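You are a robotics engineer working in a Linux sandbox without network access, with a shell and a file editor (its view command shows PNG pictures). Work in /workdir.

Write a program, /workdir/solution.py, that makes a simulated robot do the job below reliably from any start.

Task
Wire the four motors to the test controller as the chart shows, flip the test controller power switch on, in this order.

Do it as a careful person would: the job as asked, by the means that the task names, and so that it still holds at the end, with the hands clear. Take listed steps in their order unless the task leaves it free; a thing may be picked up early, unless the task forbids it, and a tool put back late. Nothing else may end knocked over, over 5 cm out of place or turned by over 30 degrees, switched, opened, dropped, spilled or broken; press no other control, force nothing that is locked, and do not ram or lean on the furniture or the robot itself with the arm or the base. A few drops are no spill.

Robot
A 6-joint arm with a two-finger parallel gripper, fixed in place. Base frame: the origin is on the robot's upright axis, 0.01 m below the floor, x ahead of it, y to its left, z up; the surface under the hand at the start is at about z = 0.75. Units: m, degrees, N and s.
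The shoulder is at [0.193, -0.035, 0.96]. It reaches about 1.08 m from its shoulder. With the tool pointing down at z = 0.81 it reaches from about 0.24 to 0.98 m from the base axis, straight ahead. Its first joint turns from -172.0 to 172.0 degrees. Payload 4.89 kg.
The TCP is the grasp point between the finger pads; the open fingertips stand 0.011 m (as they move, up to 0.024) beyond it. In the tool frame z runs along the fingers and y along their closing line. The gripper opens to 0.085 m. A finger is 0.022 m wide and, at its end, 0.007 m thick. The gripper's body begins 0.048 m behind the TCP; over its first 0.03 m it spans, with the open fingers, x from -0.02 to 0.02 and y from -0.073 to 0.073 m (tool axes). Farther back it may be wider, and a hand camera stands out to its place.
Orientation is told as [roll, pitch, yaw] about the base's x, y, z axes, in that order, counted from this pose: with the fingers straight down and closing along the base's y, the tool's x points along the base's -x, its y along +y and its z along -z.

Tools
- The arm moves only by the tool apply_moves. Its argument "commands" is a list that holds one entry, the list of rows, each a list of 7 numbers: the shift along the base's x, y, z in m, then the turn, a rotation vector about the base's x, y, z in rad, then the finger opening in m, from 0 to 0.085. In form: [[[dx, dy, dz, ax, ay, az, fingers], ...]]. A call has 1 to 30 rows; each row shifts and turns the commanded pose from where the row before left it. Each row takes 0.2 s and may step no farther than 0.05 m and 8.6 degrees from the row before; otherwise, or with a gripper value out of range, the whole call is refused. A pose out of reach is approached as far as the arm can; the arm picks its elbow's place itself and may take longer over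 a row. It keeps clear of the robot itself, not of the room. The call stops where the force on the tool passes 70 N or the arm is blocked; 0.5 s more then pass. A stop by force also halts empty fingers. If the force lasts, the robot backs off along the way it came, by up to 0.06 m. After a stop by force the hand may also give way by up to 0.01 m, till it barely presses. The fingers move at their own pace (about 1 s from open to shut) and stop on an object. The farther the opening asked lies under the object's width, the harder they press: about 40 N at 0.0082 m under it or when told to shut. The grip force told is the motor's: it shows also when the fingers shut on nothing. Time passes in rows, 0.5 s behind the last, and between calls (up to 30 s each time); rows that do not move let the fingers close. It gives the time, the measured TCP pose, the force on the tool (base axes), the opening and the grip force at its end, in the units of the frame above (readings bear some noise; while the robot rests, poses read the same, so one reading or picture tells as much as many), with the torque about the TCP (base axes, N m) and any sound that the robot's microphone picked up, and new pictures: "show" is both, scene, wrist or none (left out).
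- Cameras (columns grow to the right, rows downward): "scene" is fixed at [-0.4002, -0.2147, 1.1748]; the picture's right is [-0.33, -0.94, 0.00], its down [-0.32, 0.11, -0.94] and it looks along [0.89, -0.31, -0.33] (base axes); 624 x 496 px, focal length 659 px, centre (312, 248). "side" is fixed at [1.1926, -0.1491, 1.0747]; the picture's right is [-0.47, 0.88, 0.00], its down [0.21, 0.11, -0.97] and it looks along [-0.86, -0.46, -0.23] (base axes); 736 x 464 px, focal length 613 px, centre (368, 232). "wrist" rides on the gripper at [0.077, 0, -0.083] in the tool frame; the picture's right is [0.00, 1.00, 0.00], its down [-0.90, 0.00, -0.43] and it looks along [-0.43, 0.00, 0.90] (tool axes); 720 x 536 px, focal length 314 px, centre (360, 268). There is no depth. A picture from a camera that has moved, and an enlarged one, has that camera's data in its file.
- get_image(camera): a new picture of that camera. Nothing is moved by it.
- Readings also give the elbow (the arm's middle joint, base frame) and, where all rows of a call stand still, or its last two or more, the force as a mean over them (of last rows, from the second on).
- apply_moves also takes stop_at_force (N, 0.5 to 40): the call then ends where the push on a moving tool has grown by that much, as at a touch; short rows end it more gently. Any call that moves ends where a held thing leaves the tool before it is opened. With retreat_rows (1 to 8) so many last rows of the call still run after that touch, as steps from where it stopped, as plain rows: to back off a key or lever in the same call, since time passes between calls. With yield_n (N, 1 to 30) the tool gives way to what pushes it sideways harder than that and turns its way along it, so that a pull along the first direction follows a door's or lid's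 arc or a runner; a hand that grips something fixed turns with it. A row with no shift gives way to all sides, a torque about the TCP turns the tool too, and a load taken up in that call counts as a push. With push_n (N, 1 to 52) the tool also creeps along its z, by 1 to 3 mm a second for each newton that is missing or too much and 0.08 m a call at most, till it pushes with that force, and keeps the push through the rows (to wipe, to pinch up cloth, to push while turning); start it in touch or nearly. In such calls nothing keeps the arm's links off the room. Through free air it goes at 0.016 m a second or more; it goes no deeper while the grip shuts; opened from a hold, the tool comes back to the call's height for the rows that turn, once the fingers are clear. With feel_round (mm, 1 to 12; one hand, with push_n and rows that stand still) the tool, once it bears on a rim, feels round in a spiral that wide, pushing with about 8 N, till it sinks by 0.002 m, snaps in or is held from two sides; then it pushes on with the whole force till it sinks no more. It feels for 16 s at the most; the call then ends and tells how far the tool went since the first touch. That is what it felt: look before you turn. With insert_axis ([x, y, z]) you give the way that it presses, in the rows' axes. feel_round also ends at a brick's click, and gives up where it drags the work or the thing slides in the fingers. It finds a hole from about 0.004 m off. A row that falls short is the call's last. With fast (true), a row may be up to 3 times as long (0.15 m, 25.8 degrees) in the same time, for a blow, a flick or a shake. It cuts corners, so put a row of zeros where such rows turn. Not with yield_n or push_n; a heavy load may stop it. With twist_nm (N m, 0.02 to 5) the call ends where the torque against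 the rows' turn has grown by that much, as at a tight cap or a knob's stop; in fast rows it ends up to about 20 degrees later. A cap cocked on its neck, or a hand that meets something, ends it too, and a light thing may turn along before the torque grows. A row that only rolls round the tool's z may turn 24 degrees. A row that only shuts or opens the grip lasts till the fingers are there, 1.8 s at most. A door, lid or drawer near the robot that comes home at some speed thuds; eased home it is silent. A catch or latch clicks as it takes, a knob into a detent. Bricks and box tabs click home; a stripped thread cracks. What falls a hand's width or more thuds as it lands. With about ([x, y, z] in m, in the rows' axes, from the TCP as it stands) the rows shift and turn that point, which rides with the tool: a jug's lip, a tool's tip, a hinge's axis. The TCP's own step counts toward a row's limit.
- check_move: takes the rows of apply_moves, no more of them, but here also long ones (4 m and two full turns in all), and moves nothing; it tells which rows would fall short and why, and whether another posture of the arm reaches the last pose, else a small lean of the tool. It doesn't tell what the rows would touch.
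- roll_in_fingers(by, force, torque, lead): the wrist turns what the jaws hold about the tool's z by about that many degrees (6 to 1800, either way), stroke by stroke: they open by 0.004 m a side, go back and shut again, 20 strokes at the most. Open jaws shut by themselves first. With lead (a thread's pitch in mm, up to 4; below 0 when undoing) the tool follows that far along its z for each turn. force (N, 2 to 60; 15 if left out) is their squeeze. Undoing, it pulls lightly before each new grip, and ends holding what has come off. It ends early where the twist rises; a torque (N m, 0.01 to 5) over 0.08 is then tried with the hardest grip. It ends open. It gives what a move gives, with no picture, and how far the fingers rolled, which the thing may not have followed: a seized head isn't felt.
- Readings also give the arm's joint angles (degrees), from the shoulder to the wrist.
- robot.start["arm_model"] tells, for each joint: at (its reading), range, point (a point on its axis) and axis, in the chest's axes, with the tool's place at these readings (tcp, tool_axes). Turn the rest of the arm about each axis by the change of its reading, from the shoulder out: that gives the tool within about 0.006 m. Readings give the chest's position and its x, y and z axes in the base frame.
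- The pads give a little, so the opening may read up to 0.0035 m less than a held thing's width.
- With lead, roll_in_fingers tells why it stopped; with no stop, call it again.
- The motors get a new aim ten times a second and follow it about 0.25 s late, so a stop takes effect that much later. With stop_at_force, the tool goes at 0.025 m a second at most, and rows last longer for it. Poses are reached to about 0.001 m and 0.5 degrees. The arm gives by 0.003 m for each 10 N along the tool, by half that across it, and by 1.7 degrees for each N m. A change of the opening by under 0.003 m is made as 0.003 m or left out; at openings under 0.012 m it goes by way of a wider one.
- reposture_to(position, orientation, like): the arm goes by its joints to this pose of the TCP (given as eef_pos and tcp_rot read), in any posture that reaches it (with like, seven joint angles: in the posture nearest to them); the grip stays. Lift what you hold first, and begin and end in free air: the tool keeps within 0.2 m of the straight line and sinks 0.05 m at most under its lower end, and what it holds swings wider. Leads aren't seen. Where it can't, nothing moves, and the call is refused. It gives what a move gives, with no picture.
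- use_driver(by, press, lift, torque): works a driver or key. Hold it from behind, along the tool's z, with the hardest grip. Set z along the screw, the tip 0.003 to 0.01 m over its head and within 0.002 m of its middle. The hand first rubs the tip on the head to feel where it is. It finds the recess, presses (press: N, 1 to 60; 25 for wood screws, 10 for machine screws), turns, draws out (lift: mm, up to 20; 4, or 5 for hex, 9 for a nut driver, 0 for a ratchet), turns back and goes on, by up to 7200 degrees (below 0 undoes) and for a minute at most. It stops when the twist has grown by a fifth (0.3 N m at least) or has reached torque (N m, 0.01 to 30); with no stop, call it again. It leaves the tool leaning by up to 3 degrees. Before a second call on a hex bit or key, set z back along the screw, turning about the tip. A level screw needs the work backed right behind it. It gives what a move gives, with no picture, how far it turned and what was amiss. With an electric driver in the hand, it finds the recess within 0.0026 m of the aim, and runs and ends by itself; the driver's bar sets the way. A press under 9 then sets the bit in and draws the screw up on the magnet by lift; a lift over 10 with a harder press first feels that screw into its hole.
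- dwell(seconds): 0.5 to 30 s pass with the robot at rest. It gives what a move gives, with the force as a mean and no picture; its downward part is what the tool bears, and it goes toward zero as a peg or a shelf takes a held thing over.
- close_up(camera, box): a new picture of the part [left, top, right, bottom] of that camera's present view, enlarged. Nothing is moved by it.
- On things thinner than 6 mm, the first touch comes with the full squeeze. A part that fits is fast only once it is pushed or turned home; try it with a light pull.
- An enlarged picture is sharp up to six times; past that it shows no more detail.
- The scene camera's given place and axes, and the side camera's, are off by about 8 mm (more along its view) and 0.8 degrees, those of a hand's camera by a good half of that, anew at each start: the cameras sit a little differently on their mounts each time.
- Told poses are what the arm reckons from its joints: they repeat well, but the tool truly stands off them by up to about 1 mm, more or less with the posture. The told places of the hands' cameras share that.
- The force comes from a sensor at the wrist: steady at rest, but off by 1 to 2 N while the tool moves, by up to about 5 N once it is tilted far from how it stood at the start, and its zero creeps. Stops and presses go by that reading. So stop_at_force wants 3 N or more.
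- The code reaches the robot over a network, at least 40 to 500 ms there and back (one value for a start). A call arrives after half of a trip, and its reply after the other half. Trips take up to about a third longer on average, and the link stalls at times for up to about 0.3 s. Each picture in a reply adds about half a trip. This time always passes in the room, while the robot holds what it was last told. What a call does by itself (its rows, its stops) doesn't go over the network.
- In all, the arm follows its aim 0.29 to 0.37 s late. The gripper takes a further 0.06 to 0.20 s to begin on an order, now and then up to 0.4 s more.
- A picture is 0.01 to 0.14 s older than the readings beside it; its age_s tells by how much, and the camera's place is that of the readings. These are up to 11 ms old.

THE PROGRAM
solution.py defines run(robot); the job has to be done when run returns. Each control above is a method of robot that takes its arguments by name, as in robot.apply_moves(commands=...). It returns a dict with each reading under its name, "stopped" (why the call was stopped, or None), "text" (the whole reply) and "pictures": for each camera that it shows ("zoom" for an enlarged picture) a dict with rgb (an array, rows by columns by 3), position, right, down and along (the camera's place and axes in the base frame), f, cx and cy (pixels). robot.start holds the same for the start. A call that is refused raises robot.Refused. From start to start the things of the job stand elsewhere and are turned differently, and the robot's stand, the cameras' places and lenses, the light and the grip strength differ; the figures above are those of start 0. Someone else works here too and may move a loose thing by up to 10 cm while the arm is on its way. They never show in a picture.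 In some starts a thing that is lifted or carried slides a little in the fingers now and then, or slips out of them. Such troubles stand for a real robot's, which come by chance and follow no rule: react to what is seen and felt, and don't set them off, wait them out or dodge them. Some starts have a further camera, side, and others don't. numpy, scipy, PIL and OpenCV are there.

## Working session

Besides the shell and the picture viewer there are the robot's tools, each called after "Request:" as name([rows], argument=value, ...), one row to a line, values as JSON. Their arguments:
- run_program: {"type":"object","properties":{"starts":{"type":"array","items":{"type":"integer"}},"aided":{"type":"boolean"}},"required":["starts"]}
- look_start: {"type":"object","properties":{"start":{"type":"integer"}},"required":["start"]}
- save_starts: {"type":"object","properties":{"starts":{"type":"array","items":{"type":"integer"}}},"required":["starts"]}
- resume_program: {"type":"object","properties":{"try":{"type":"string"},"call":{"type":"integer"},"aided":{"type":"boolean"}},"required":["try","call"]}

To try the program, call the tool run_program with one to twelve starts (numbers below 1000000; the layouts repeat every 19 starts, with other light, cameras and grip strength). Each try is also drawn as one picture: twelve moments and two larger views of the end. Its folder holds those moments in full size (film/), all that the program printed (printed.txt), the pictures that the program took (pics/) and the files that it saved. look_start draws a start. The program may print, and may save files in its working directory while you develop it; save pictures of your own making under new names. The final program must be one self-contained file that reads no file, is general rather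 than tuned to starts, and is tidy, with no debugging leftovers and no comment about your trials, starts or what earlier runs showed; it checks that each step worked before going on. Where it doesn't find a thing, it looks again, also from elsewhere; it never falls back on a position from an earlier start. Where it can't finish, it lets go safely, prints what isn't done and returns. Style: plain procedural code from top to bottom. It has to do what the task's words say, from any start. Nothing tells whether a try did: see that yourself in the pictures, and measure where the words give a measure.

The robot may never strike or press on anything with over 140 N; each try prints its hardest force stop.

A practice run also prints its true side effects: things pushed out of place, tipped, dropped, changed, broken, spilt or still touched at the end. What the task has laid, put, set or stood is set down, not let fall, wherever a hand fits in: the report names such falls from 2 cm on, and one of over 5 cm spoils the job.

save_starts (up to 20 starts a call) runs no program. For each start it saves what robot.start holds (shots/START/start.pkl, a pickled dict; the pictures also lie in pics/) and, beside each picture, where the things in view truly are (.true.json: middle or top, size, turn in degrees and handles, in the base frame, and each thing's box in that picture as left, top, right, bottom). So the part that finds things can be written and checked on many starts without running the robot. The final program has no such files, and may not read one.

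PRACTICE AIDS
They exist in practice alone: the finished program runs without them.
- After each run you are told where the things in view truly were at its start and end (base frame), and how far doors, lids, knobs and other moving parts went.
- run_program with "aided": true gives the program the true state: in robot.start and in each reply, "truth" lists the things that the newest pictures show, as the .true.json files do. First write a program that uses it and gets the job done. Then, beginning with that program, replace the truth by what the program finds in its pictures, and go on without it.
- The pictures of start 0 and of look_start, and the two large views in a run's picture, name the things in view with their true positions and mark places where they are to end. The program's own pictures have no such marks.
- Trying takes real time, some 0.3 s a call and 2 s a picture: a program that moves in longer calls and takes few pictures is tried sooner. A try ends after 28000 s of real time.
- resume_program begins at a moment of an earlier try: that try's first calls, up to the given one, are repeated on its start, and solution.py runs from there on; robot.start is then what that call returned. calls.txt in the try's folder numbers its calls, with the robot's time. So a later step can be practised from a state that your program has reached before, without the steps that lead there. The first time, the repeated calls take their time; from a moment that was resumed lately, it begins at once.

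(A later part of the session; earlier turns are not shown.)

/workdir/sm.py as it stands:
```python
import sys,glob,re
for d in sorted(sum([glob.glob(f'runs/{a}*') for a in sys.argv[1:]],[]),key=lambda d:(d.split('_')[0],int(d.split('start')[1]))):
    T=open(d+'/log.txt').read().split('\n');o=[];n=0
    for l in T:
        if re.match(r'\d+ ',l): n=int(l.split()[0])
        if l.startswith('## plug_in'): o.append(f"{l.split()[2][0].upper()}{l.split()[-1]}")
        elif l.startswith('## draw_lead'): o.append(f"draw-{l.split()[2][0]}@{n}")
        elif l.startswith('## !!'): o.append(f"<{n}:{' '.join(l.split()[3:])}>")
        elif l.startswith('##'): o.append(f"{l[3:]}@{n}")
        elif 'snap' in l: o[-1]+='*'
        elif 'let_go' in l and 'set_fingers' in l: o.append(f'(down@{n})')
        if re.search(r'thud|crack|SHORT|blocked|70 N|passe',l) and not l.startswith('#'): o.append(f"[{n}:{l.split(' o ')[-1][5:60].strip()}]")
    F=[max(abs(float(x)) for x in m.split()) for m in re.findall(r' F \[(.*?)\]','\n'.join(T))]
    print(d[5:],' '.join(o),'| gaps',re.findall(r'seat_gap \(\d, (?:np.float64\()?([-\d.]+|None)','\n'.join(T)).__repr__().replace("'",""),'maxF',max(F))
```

Request:
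run_program(starts=[4,5,6,7,8,9,10,12,13,14,16,18], aided=true)

```text
start 4: the program ran to its end; ended at 455 s after 310 calls; force stops 0; side effects: none; picture: runs/013_start4/film.png
truly, at the start (base frame, m): red lead middle [0.407, -0.611, 0.746]; red plug middle [0.626, -0.561, 0.751], turned -75.0 degrees; red plug middle [0.192, -0.669, 0.751], turned 116.0 degrees; green lead middle [0.587, -0.471, 0.746]; green plug middle [0.809, -0.431, 0.751], turned -84.0 degrees; green plug middle [0.366, -0.514, 0.751], turned 100.0 degrees; blue lead middle [0.478, -0.585, 0.747]; blue plug middle [0.689, -0.509, 0.751], turned -71.0 degrees; blue plug middle [0.277, -0.685, 0.751], turned 122.0 degrees; yellow lead middle [0.414, -0.459, 0.746]; yellow plug middle [0.63, -0.41, 0.751], turned -95.0 degrees; yellow plug middle [0.201, -0.53, 0.751], turned 103.0 degrees; test controller power switch middle [0.463, -0.727, 0.826], turned to -22.0 degrees (shut -22.0, open 22.0)
truly, at the end (base frame, m): red lead middle [0.633, -0.551, 0.757]; red plug middle [0.701, -0.663, 0.778], turned -176.0 degrees; red plug middle [0.593, -0.672, 0.778], turned -175.0 degrees; green lead middle [0.65, -0.561, 0.762]; green plug middle [0.781, -0.657, 0.778], turned -175.0 degrees; green plug middle [0.539, -0.676, 0.778], turned -175.0 degrees; blue lead middle [0.361, -0.587, 0.759]; blue plug middle [0.485, -0.681, 0.778], turned -176.0 degrees; blue plug middle [0.243, -0.7, 0.778], turned -176.0 degrees; yellow lead middle [0.359, -0.573, 0.759]; yellow plug middle [0.431, -0.685, 0.778], turned -175.0 degrees; yellow plug middle [0.323, -0.694, 0.778], turned -175.0 degrees; test controller power switch middle [0.448, -0.728, 0.826],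 turned to 22.0 degrees (shut -22.0, open 22.0)
truly, parts that move: test controller power switch turns from -22 (shut) to 22 (open) degrees: -22 at the start, -22 to 22 on the way, 22 at the end
All four motors are wired and the controller is on.

start 5: the program ran to its end; ended at 566 s after 393 calls; force stops 0; side effects: none; picture: runs/013_start5/film.png
truly, at the start (base frame, m): red lead middle [0.351, -0.522, 0.733]; red plug middle [0.577, -0.526, 0.738], turned -91.0 degrees; red plug middle [0.126, -0.517, 0.738], turned 89.0 degrees; green lead middle [0.257, -0.47, 0.733]; green plug middle [0.481, -0.492, 0.738], turned -96.0 degrees; green plug middle [0.033, -0.446, 0.738], turned 84.0 degrees; blue lead middle [0.134, -0.624, 0.733]; blue plug middle [0.358, -0.598, 0.738], turned -84.0 degrees; blue plug middle [-0.09, -0.649, 0.738], turned 96.0 degrees; yellow lead middle [0.226, -0.575, 0.733]; yellow plug middle [0.449, -0.542, 0.738], turned -82.0 degrees; yellow plug middle [0.003, -0.608, 0.738], turned 98.0 degrees; test controller power switch middle [0.226, -0.692, 0.812], turned to -22.0 degrees (shut -22.0, open 22.0)
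truly, at the end (base frame, m): red lead middle [0.436, -0.542, 0.743]; red plug middle [0.47, -0.652, 0.764], turned 178.0 degrees; red plug middle [0.361, -0.65, 0.765], turned 179.0 degrees; green lead middle [0.429, -0.546, 0.747]; green plug middle [0.55, -0.654, 0.765], turned 179.0 degrees; green plug middle [0.307, -0.649, 0.765], turned 179.0 degrees; blue lead middle [0.119, -0.549, 0.748]; blue plug middle [0.253, -0.648, 0.765], turned 179.0 degrees; blue plug middle [0.01, -0.642, 0.765], turned -180.0 degrees; yellow lead middle [0.176, -0.535, 0.745]; yellow plug middle [0.199, -0.647, 0.765], turned 179.0 degrees; yellow plug middle [0.09, -0.644, 0.765], turned 179.0 degrees; test controller power switch middle [0.212, -0.692, 0.812], turned to 22.0 degrees (shut -22.0, open 22.0)
truly, parts that move: test controller power switch turns from -22 (shut) to 22 (open) degrees: -22 at the start, -22 to 22 on the way, 22 at the end
All four motors are wired and the controller is on.

start 6: the program ran to its end; ended at 480 s after 329 calls; force stops 0; side effects: none; picture: runs/013_start6/film.png
truly, at the start (base frame, m): red lead middle [0.501, -0.557, 0.751]; red plug middle [0.726, -0.551, 0.755], turned -88.0 degrees; red plug middle [0.275, -0.566, 0.755], turned 92.0 degrees; green lead middle [0.359, -0.389, 0.751]; green plug middle [0.584, -0.381, 0.755], turned -88.0 degrees; green plug middle [0.134, -0.397, 0.755], turned 92.0 degrees; blue lead middle [0.398, -0.591, 0.751]; blue plug middle [0.623, -0.585, 0.755], turned -91.0 degrees; blue plug middle [0.174, -0.611, 0.755], turned 96.0 degrees; yellow lead middle [0.465, -0.477, 0.751]; yellow plug middle [0.689, -0.504, 0.755], turned -97.0 degrees; yellow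 plug middle [0.241, -0.45, 0.755], turned 83.0 degrees; test controller power switch middle [0.366, -0.661, 0.83], turned to -22.0 degrees (shut -22.0, open 22.0)
truly, at the end (base frame, m): red lead middle [0.53, -0.483, 0.762]; red plug middle [0.603, -0.593, 0.782], turned -174.0 degrees; red plug middle [0.495, -0.604, 0.782], turned -174.0 degrees; green lead middle [0.551, -0.492, 0.766]; green plug middle [0.683, -0.585, 0.782], turned -174.0 degrees; green plug middle [0.441, -0.609, 0.782], turned -175.0 degrees; blue lead middle [0.255, -0.527, 0.763]; blue plug middle [0.387, -0.614, 0.782], turned -174.0 degrees; blue plug middle [0.145, -0.638, 0.782], turned -174.0 degrees; yellow lead middle [0.258, -0.509, 0.763]; yellow plug middle [0.334, -0.62, 0.782], turned -174.0 degrees; yellow plug middle [0.225, -0.63, 0.782], turned -174.0 degrees; test controller power switch middle [0.352, -0.662, 0.83], turned to 22.0 degrees (shut -22.0, open 22.0)
truly, parts that move: test controller power switch turns from -22 (shut) to 22 (open) degrees: -22 at the start, -22 to 22 on the way, 22 at the end
All four motors are wired and the controller is on.

start 7: the program ran to its end; ended at 474 s after 298 calls; force stops 0; side effects: none; picture: runs/013_start7/film.png
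truly, at the start (base frame, m): red lead middle [0.459, -0.667, 0.741]; red plug middle [0.677, -0.723, 0.745], turned -104.0 degrees; red plug middle [0.24, -0.617, 0.745], turned 81.0 degrees; green lead middle [0.298, -0.559, 0.741]; green plug middle [0.513, -0.49, 0.745], turned -72.0 degrees; green plug middle [0.084, -0.628, 0.745], turned 108.0 degrees; blue lead middle [0.27, -0.711, 0.741]; blue plug middle [0.479, -0.775, 0.745], turned -127.0 degrees; blue plug middle [0.046, -0.711, 0.745], turned 93.0 degrees; yellow lead middle [0.357, -0.66, 0.742]; yellow plug middle [0.58, -0.631, 0.745], turned -90.0 degrees; yellow plug middle [0.134, -0.693, 0.745], turned 93.0 degrees; test controller power switch middle [0.282, -0.8, 0.82], turned to -22.0 degrees (shut -22.0, open 22.0)
truly, at the end (base frame, m): red lead middle [0.46, -0.631, 0.752]; red plug middle [0.523, -0.746, 0.772], turned -178.0 degrees; red plug middle [0.414, -0.75, 0.772], turned -178.0 degrees; green lead middle [0.474, -0.642, 0.756]; green plug middle [0.603, -0.743, 0.772], turned -178.0 degrees; green plug middle [0.36, -0.752, 0.772], turned -178.0 degrees; blue lead middle [0.182, -0.653, 0.755]; blue plug middle [0.306, -0.754, 0.772], turned -178.0 degrees; blue plug middle [0.063, -0.763, 0.772], turned -178.0 degrees; yellow lead middle [0.22, -0.644, 0.754]; yellow plug middle [0.252, -0.756, 0.772], turned -178.0 degrees; yellow plug middle [0.143, -0.76, 0.772], turned -178.0 degrees; test controller power switch middle [0.267, -0.8, 0.82], turned to 22.0 degrees (shut -22.0, open 22.0)
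truly, parts that move: test controller power switch turns from -22 (shut) to 22 (open) degrees: -22 at the start, -22 to 22 on the way, 22 at the end
All four motors are wired and the controller is on.

start 8: the program ran to its end; ended at 561 s after 356 calls; force stops 0; side effects: none; picture: runs/013_start8/film.png
truly, at the start (base frame, m): red lead middle [0.385, -0.609, 0.742]; red plug middle [0.609, -0.582, 0.746], turned -83.0 degrees; red plug middle [0.161, -0.636, 0.746], turned 97.0 degrees; green lead middle [0.372, -0.518, 0.742]; green plug middle [0.597, -0.505, 0.746], turned -87.0 degrees; green plug middle [0.147, -0.53, 0.746], turned 93.0 degrees; blue lead middle [0.465, -0.693, 0.742]; blue plug middle [0.689, -0.698, 0.746], turned -91.0 degrees; blue plug middle [0.24, -0.691, 0.746], turned 92.0 degrees; yellow lead middle [0.504, -0.651, 0.743]; yellow plug middle [0.716, -0.625, 0.746], turned -105.0 degrees; yellow plug middle [0.309, -0.757, 0.746], turned 118.0 degrees; test controller power switch middle [0.337, -0.801, 0.821], turned to -22.0 degrees (shut -22.0, open 22.0)
truly, at the end (base frame, m): red lead middle [0.523, -0.623, 0.752]; red plug middle [0.574, -0.731, 0.773], turned -174.0 degrees; red plug middle [0.465, -0.742, 0.773], turned -174.0 degrees; green lead middle [0.52, -0.63, 0.756]; green plug middle [0.653, -0.722, 0.773], turned -174.0 degrees; green plug middle [0.412, -0.748, 0.773], turned -174.0 degrees; blue lead middle [0.224, -0.662, 0.757]; blue plug middle [0.358, -0.754, 0.773], turned -174.0 degrees; blue plug middle [0.116, -0.78, 0.773], turned -174.0 degrees; yellow lead middle [0.261, -0.652, 0.754]; yellow plug middle [0.304, -0.76, 0.773], turned -174.0 degrees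; yellow plug middle [0.195, -0.772, 0.773], turned -174.0 degrees; test controller power switch middle [0.322, -0.803, 0.821], turned to 22.0 degrees (shut -22.0, open 22.0)
truly, parts that move: test controller power switch turns from -22 (shut) to 22 (open) degrees: -22 at the start, -22 to 22 on the way, 22 at the end
All four motors are wired and the controller is on.

start 9: the program ran to its end; ended at 449 s after 281 calls; force stops 0; side effects: none; picture: runs/013_start9/film.png
truly, at the start (base frame, m): red lead middle [0.623, -0.53, 0.74]; red plug middle [0.847, -0.542, 0.744], turned -95.0 degrees; red plug middle [0.4, -0.551, 0.744], turned 102.0 degrees; green lead middle [0.348, -0.387, 0.74]; green plug middle [0.571, -0.357, 0.744], turned -82.0 degrees; green plug middle [0.124, -0.417, 0.744], turned 98.0 degrees; blue lead middle [0.406, -0.5, 0.74]; blue plug middle [0.631, -0.505, 0.744], turned -93.0 degrees; blue plug middle [0.181, -0.485, 0.744], turned 88.0 degrees; yellow lead middle [0.61, -0.421, 0.74]; yellow plug middle [0.835, -0.427, 0.744], turned -92.0 degrees; yellow plug middle [0.384, -0.415, 0.744], turned 88.0 degrees; test controller power switch middle [0.433, -0.651, 0.819], turned to -22.0 degrees (shut -22.0, open 22.0)
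truly, at the end (base frame, m): red lead middle [0.583, -0.571, 0.748]; red plug middle [0.674, -0.597, 0.771], turned -178.0 degrees; red plug middle [0.566, -0.601, 0.771], turned -178.0 degrees; green lead middle [0.627, -0.494, 0.752]; green plug middle [0.754, -0.595, 0.771], turned -178.0 degrees; green plug middle [0.511, -0.603, 0.771], turned -178.0 degrees; blue lead middle [0.334, -0.504, 0.752]; blue plug middle [0.458, -0.605, 0.771], turned -178.0 degrees; blue plug middle [0.215, -0.614, 0.771], turned -178.0 degrees; yellow lead middle [0.337, -0.492, 0.753]; yellow plug middle [0.403, -0.607, 0.771], turned -178.0 degrees; yellow plug middle [0.294, -0.611, 0.771], turned -178.0 degrees; test controller power switch middle [0.419, -0.651, 0.819], turned to 22.0 degrees (shut -22.0, open 22.0)
truly, parts that move: test controller power switch turns from -22 (shut) to 22 (open) degrees: -22 at the start, -22 to 22 on the way, 22 at the end
All four motors are wired and the controller is on.

start 10: the program ran to its end; ended at 480 s after 293 calls; force stops 0; side effects: none; picture: runs/013_start10/film.png
truly, at the start (base frame, m): red lead middle [0.107, -0.739, 0.745]; red plug middle [0.33, -0.767, 0.749], turned -93.0 degrees; red plug middle [-0.116, -0.711, 0.749], turned 83.0 degrees; green lead middle [0.069, -0.562, 0.745]; green plug middle [0.294, -0.582, 0.749], turned -95.0 degrees; green plug middle [-0.155, -0.541, 0.749], turned 85.0 degrees; blue lead middle [0.232, -0.733, 0.745]; blue plug middle [0.455, -0.768, 0.749], turned -103.0 degrees; blue plug middle [0.008, -0.704, 0.749], turned 82.0 degrees; yellow lead middle [0.128, -0.611, 0.745]; yellow plug middle [0.35, -0.65, 0.749], turned -100.0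 degrees; yellow plug middle [-0.094, -0.571, 0.749], turned 80.0 degrees; test controller power switch middle [0.133, -0.821, 0.824], turned to -22.0 degrees (shut -22.0, open 22.0)
truly, at the end (base frame, m): red lead middle [0.34, -0.683, 0.756]; red plug middle [0.38, -0.805, 0.776], turned 172.0 degrees; red plug middle [0.272, -0.793, 0.776], turned 173.0 degrees; green lead middle [0.35, -0.696, 0.759]; green plug middle [0.459, -0.815, 0.776], turned 173.0 degrees; green plug middle [0.218, -0.786, 0.776], turned 173.0 degrees; blue lead middle [0.054, -0.661, 0.757]; blue plug middle [0.164, -0.78, 0.776], turned 173.0 degrees; blue plug middle [-0.077, -0.751, 0.776], turned 173.0 degrees; yellow lead middle [0.062, -0.649, 0.758]; yellow plug middle [0.111, -0.773, 0.776], turned 173.0 degrees; yellow plug middle [0.002, -0.76, 0.776], turned 174.0 degrees; test controller power switch middle [0.119, -0.819, 0.824], turned to 22.0 degrees (shut -22.0, open 22.0)
truly, parts that move: test controller power switch turns from -22 (shut) to 22 (open) degrees: -22 at the start, -22 to 22 on the way, 22 at the end
All four motors are wired and the controller is on.

start 12: the program ran to its end; ended at 520 s after 282 calls; force stops 0; side effects: none; picture: runs/013_start12/film.png
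truly, at the start (base frame, m): red lead middle [0.484, -0.62, 0.752]; red plug middle [0.708, -0.598, 0.757], turned -82.0 degrees; red plug middle [0.259, -0.633, 0.757], turned 94.0 degrees; green lead middle [0.468, -0.432, 0.752]; green plug middle [0.693, -0.415, 0.757], turned -86.0 degrees; green plug middle [0.244, -0.449, 0.757], turned 94.0 degrees; blue lead middle [0.334, -0.6, 0.752]; blue plug middle [0.559, -0.599, 0.757], turned -89.0 degrees; blue plug middle [0.108, -0.597, 0.757], turned 89.0 degrees; yellow lead middle [0.344, -0.48, 0.752]; yellow plug middle [0.568, -0.461, 0.757], turned -85.0 degrees; yellow plug middle [0.119, -0.499, 0.757], turned 95.0 degrees; test controller power switch middle [0.376, -0.709, 0.832], turned to -22.0 degrees (shut -22.0, open 22.0)
truly, at the end (base frame, m): red lead middle [0.542, -0.54, 0.764]; red plug middle [0.616, -0.651, 0.784], turned -177.0 degrees; red plug middle [0.507, -0.657, 0.784], turned -177.0 degrees; green lead middle [0.567, -0.548, 0.768]; green plug middle [0.696, -0.647, 0.784], turned -176.0 degrees; green plug middle [0.453, -0.66, 0.784], turned -177.0 degrees; blue lead middle [0.27, -0.565, 0.765]; blue plug middle [0.399, -0.663, 0.784], turned -177.0 degrees; blue plug middle [0.157, -0.677, 0.784], turned -177.0 degrees; yellow lead middle [0.279, -0.553, 0.766]; yellow plug middle [0.345, -0.666, 0.784], turned -177.0 degrees; yellow plug middle [0.236, -0.672, 0.784], turned -177.0 degrees; test controller power switch middle [0.361, -0.71, 0.832], turned to 22.0 degrees (shut -22.0, open 22.0)
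truly, parts that move: test controller power switch turns from -22 (shut) to 22 (open) degrees: -22 at the start, -22 to 22 on the way, 22 at the end
All four motors are wired and the controller is on.

start 13: the program ran to its end; ended at 484 s after 295 calls; force stops 0; side effects: none; picture: runs/013_start13/film.png
truly, at the start (base frame, m): red lead middle [0.233, -0.541, 0.734]; red plug middle [0.452, -0.516, 0.738], turned -69.0 degrees; red plug middle [0.009, -0.521, 0.738], turned 85.0 degrees; green lead middle [0.356, -0.531, 0.733]; green plug middle [0.563, -0.618, 0.738], turned -108.0 degrees; green plug middle [0.147, -0.446, 0.738], turned 67.0 degrees; blue lead middle [0.244, -0.617, 0.733]; blue plug middle [0.469, -0.641, 0.738], turned -96.0 degrees; blue plug middle [0.02, -0.593, 0.738], turned 84.0 degrees; yellow lead middle [0.442, -0.587, 0.733]; yellow plug middle [0.652, -0.659, 0.738], turned -102.0 degrees; yellow plug middle [0.234, -0.509, 0.738], turned 80.0 degrees; test controller power switch middle [0.233, -0.743, 0.813], turned to -22.0 degrees (shut -22.0, open 22.0)
truly, at the end (base frame, m): red lead middle [0.42, -0.604, 0.745]; red plug middle [0.479, -0.728, 0.765], turned 173.0 degrees; red plug middle [0.371, -0.715, 0.765], turned 173.0 degrees; green lead middle [0.449, -0.618, 0.749]; green plug middle [0.559, -0.737, 0.765], turned 173.0 degrees; green plug middle [0.317, -0.708, 0.765], turned 173.0 degrees; blue lead middle [0.155, -0.584, 0.746]; blue plug middle [0.264, -0.702, 0.765], turned 173.0 degrees; blue plug middle [0.023, -0.673, 0.765], turned 173.0 degrees; yellow lead middle [0.169, -0.571, 0.747]; yellow plug middle [0.21, -0.695, 0.765], turned 173.0 degrees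; yellow plug middle [0.102, -0.682, 0.765], turned 174.0 degrees; test controller power switch middle [0.218, -0.741, 0.813], turned to 22.0 degrees (shut -22.0, open 22.0)
truly, parts that move: test controller power switch turns from -22 (shut) to 22 (open) degrees: -22 at the start, -22 to 22 on the way, 22 at the end
yellow lead: the lead could not be drawn all the way; looking again
All four motors are wired and the controller is on.

start 14: the program ran to its end; ended at 488 s after 314 calls; force stops 0; side effects: none; picture: runs/013_start14/film.png
truly, at the start (base frame, m): red lead middle [0.53, -0.48, 0.739]; red plug middle [0.753, -0.497, 0.743], turned -92.0 degrees; red plug middle [0.306, -0.461, 0.743], turned 90.0 degrees; green lead middle [0.403, -0.42, 0.739]; green plug middle [0.628, -0.412, 0.743], turned -87.0 degrees; green plug middle [0.178, -0.432, 0.743], turned 94.0 degrees; blue lead middle [0.361, -0.477, 0.74]; blue plug middle [0.586, -0.474, 0.744], turned -88.0 degrees; blue plug middle [0.135, -0.476, 0.743], turned 90.0 degrees; yellow lead middle [0.466, -0.453, 0.743]; yellow plug middle [0.69, -0.468, 0.743], turned -95.0 degrees; yellow plug middle [0.245, -0.47, 0.748], turned 104.0 degrees; test controller power switch middle [0.431, -0.626, 0.818], turned to -22.0 degrees (shut -22.0, open 22.0)
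truly, at the end (base frame, m): red lead middle [0.567, -0.468, 0.75]; red plug middle [0.67, -0.562, 0.77], turned -176.0 degrees; red plug middle [0.561, -0.571, 0.77], turned -175.0 degrees; green lead middle [0.617, -0.461, 0.752]; green plug middle [0.749, -0.556, 0.77], turned -175.0 degrees; green plug middle [0.507, -0.575, 0.77], turned -175.0 degrees; blue lead middle [0.326, -0.483, 0.754]; blue plug middle [0.453, -0.579, 0.77], turned -175.0 degrees; blue plug middle [0.211, -0.598, 0.77], turned -175.0 degrees; yellow lead middle [0.345, -0.471, 0.75]; yellow plug middle [0.399, -0.583, 0.77], turned -176.0 degrees; yellow plug middle [0.291, -0.592, 0.77], turned -175.0 degrees; test controller power switch middle [0.416, -0.627, 0.818], turned to 22.0 degrees (shut -22.0, open 22.0)
truly, parts that move: test controller power switch turns from -22 (shut) to 22 (open) degrees: -22 at the start, -22 to 22 on the way, 22 at the end
All four motors are wired and the controller is on.

start 16: the program ran to its end; ended at 605 s after 380 calls; force stops 0; side effects: none; picture: runs/013_start16/film.png
truly, at the start (base frame, m): red lead middle [0.45, -0.594, 0.746]; red plug middle [0.673, -0.578, 0.75], turned -90.0 degrees; red plug middle [0.231, -0.642, 0.75], turned 102.0 degrees; green lead middle [0.242, -0.465, 0.745]; green plug middle [0.464, -0.502, 0.75], turned -100.0 degrees; green plug middle [0.02, -0.426, 0.75], turned 80.0 degrees; blue lead middle [0.322, -0.612, 0.745]; blue plug middle [0.544, -0.632, 0.75], turned -92.0 degrees; blue plug middle [0.103, -0.57, 0.75], turned 84.0 degrees; yellow lead middle [0.338, -0.442, 0.746]; yellow plug middle [0.563, -0.435, 0.75], turned -88.0 degrees; yellow plug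 middle [0.113, -0.46, 0.75], turned 101.0 degrees; test controller power switch middle [0.248, -0.693, 0.825], turned to -22.0 degrees (shut -22.0, open 22.0)
truly, at the end (base frame, m): red lead middle [0.461, -0.545, 0.756]; red plug middle [0.492, -0.656, 0.777], turned 178.0 degrees; red plug middle [0.383, -0.653, 0.777], turned 178.0 degrees; green lead middle [0.453, -0.55, 0.76]; green plug middle [0.572, -0.659, 0.777], turned 178.0 degrees; green plug middle [0.329, -0.651, 0.777], turned 178.0 degrees; blue lead middle [0.155, -0.54, 0.758]; blue plug middle [0.275, -0.649, 0.777], turned 178.0 degrees; blue plug middle [0.032, -0.641, 0.777], turned 178.0 degrees; yellow lead middle [0.163, -0.528, 0.758]; yellow plug middle [0.221, -0.647, 0.777], turned 178.0 degrees; yellow plug middle [0.112, -0.644, 0.777], turned 178.0 degrees; test controller power switch middle [0.233, -0.692, 0.825], turned to 22.0 degrees (shut -22.0, open 22.0)
truly, parts that move: test controller power switch turns from -22 (shut) to 22 (open) degrees: -22 at the start, -22 to 22 on the way, 22 at the end
All four motors are wired and the controller is on.

start 18: the program ran to its end; ended at 459 s after 310 calls; force stops 0; side effects: none; picture: runs/013_start18/film.png
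truly, at the start (base frame, m): red lead middle [0.396, -0.637, 0.749]; red plug middle [0.62, -0.619, 0.753], turned -87.0 degrees; red plug middle [0.175, -0.678, 0.753], turned 105.0 degrees; green lead middle [0.154, -0.541, 0.749]; green plug middle [0.375, -0.567, 0.753], turned -111.0 degrees; green plug middle [-0.069, -0.567, 0.753], turned 100.0 degrees; blue lead middle [0.328, -0.598, 0.749]; blue plug middle [0.544, -0.65, 0.754], turned -115.0 degrees; blue plug middle [0.114, -0.628, 0.753], turned 119.0 degrees; yellow lead middle [0.354, -0.488, 0.749]; yellow plug middle [0.579, -0.478, 0.753], turned -87.0 degrees; yellow plug middle [0.129, -0.499, 0.753], turned 93.0 degrees; test controller power switch middle [0.193, -0.726, 0.828], turned to -22.0 degrees (shut -22.0, open 22.0)
truly, at the end (base frame, m): red lead middle [0.384, -0.576, 0.76]; red plug middle [0.438, -0.695, 0.78], turned 177.0 degrees; red plug middle [0.33, -0.689, 0.78], turned 177.0 degrees; green lead middle [0.4, -0.588, 0.764]; green plug middle [0.518, -0.699, 0.78], turned 177.0 degrees; green plug middle [0.276, -0.686, 0.78], turned 177.0 degrees; blue lead middle [0.11, -0.573, 0.761]; blue plug middle [0.222, -0.683, 0.78], turned 177.0 degrees; blue plug middle [-0.021, -0.67, 0.78], turned 177.0 degrees; yellow lead middle [0.112, -0.559, 0.762]; yellow plug middle [0.168, -0.68, 0.78], turned 177.0 degrees; yellow plug middle [0.059, -0.674, 0.78], turned 177.0 degrees; test controller power switch middle [0.179, -0.725, 0.828], turned to 22.0 degrees (shut -22.0, open 22.0)
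truly, parts that move: test controller power switch turns from -22 (shut) to 22 (open) degrees: -22 at the start, -22 to 22 on the way, 22 at the end
All four motors are wired and the controller is on.
```

```bash
cd /workdir; python3 sm.py 013; python3 ins.py 1.5 013
```

```text
013_start4 draw-b@37 B0* B3* R6* draw-r@123 R5* G7* draw-g@186 G4* Y1* Y2* | gaps [0.0, -0.1, -0.3, -0.4, -0.5, -0.3, -0.1, 0.0] maxF 21.6
013_start5 B0 (down@51) B0 (down@105) B0* B3* draw-y@162 Y1* Y2* R6* draw-r@252 R5* draw-g@292 G7* G4* | gaps [0.0, 0.1, -0.4, -0.1, -0.4, -0.4, -0.1, -0.2] maxF 31.8
013_start6 draw-b@37 B0* B3* R6* R5 (down@137) R5* Y1* draw-y@188 draw-y@205 Y2* G7* G4* | gaps [-0.3, 0.1, -0.1, -0.3, -0.3, -0.2, 0.1, 0.2] maxF 22.1
013_start7 draw-b@37 B0* B3* Y1* Y2* R6* draw-r@174 R5* G7* G4* | gaps [-0.2, -0.3, -0.1, -0.5, -0.6, -0.4, -0.1, -0.4] maxF 22.4
013_start8 draw-y@37 Y1* draw-y@77 Y2* draw-b@121 draw-b@142 B0* B3* R6* draw-r@232 R5* G7* G4* | gaps [-0.5, -0.3, -0.6, -0.5, -0.6, -0.3, -0.4, -0.7] maxF 20.7
013_start9 R6* R5* B0* draw-b@106 B3* Y1* Y2* G7* G4* | gaps [-0.3, -0.2, -0.1, -0.4, -0.5, -0.1, -0.2, 0.2] maxF 19.4
013_start10 R6* draw-r@60 R5* B0* draw-b@123 B3* Y1* Y2* G7* G4* | gaps [-0.2, -0.2, -0.4, -0.5, -0.4, -0.5, -0.1, -0.1] maxF 21.7
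013_start12 R6* R5* B0* draw-b@112 B3* Y1* Y2* G7* G4* | gaps [0.0, -0.1, -0.2, -0.2, -0.4, -0.2, -0.1, -0.2] maxF 23.1
013_start13 B0* B3* R6* R5* Y1* draw-y@152 <164:the lead could not be drawn all the way> (down@166) draw-y@171 Y2* G7* G4* | gaps [-0.2, 0.8, 0.1, -0.2, -0.2, -0.1, 0.2, -0.1] maxF 20.9
013_start14 Y1* Y2* R6* draw-r@110 R5* B0* draw-b@173 draw-b@190 B3* G7* G4* | gaps [-0.6, -0.2, -0.4, -0.5, -0.5, -0.4, -0.2, -0.3] maxF 21.6
013_start16 draw-r@39 R6* R5* draw-b@102 draw-b@119 draw-b@136 draw-b@153 B0* draw-b@193 B3* Y1* Y2* draw-g@279 G7* G4* | gaps [-0.3, 0.0, -0.1, -0.5, -0.4, -0.4, -0.2, -0.6] maxF 20.8
013_start18 B0* B3* draw-r@83 R6* R5* draw-g@146 draw-g@163 G7* G4* Y1* Y2* | gaps [-0.3, 0.1, -0.0, -0.3, -0.4, -0.4, -0.6, -0.6] maxF 23.8
013_start10 223 g7 [ 2.3 -0.7  2.1  0.3  4.3  0.1 -0.1 -4.1 16.8  3.1  1.3  0.3 -0.2] 1 True
013_start12 52 r6 [ 2.6  0.3  2.5  0.3  6.1  0.3 -0.2 -4.  17.2  3.5  0.9  0.   0. ] -1 False
013_start12 57 r6 [ 3.  -0.1  2.4  0.2  6.   0.3  0.  -3.  16.3  0.3  1.4 -1.1 -1.4] 1 True
013_start12 212 g7 [ 2.1  0.2  2.1  0.3  6.1  0.1  0.4 -4.6 17.1  2.1  1.4 -1.3  0.9] 1 True
013_start14 244 g7 [ 2.3 -0.7  2.9  0.3  6.1 -0.2 -0.3 -2.7 14.7  3.9  1.2 -0.9  1.2] 1 True
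013_start16 247 y1 [ 3.7  0.   3.1 -1.1  8.1 -0.2 -0.1  0.4 16.2  4.3  1.3 -0.3  1.3] 1 True
013_start4 177 g7 [ 2.3  0.6 -0.  -0.2 25.2  0.2  0.4 -4.1 15.3  1.5  1.3 -0.8  0.2] 1 True
013_start5 70 b0 [ 2.9  0.2  3.9 -1.4  6.  -0.2 -0.3  0.3 18.8  6.8  0.6  0.   0. ] -1 False
013_start5 75 b0 [ 3.2 -0.   3.3 -1.3  5.5 -0.2 -0.3  0.1 22.5  3.8  0.1  0.   0. ] -1 False
013_start5 80 b0 [ 2.6  0.1  3.3 -3.3  3.7 -0.2 -0.4 -0.  20.4  6.6 -0.4  0.   0. ] -1 False
013_start5 85 b0 [ 2.8 -0.6  3.3 -3.2  3.5 -0.2 -0.3 -2.4 20.6  5.3 -0.2  0.   0. ] -1 False
013_start5 90 b0 [ 2.7 -0.7  3.5 -3.   3.5 -0.2 -0.3 -0.5 16.7  4.7  1.2  0.   0. ] -1 False
013_start5 95 b0 [ 2.8 -0.7  3.6 -2.6  3.1 -0.3  0.   0.4 19.3  2.8 -0.2  0.   0. ] -1 False
013_start5 100 b0 [ 2.8 -0.2  3.4 -2.6  3.1 -0.3 -0.1  1.  17.7  2.7 -0.1  0.   0. ] -1 False
013_start5 124 b0 [ 2.3 -0.2  2.3 -0.3  4.  -0.3 -0.4 -0.5 16.3  4.3  1.2  0.   0. ] -1 False
013_start5 129 b0 [ 2.2 -0.5  2.2 -0.4  3.9 -0.4 -0.3  1.2 14.   4.4  1.4  1.8 -1.2] 2 True
013_start5 323 g7 [ 2.  -0.6  1.9  0.2  5.9  0.2 -0.2 -2.4 15.5  2.   1.4  2.5  0.1] 1 True
013_start7 68 b0 [ 2.  -0.5  3.4 -0.9  6.9  0.  -0.2 -2.  16.2  3.8  1.1  0.   0. ] -1 False
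013_start9 206 g7 [ 1.5  1.   3.   0.3  6.1  0.1 -0.4 -4.2 14.8  3.3  1.1  0.   0. ] -1 False
hx hy hz hyaw hpitch mx mz Fx Fy Fz depth F2x F2z 107
[ 2.3 -0.   2.4 -0.2  6.5 -0.  -0.2 -1.  12.1  2.9  2.7  0.4  0.7]
[0.6 0.5 0.9 0.7 3.4 0.2 0.3 1.4 2.9 1.3 1.  1.1 1.2]
[-0.5 -0.9 -0.7 -3.3 -1.9 -0.6 -0.8 -4.6  7.6 -0.3 -0.4 -3.3 -2.7]
[ 4.2  1.3  7.8  0.5 25.5  0.4  0.4  1.6 22.5  6.8  4.1  3.2  3.2]
```

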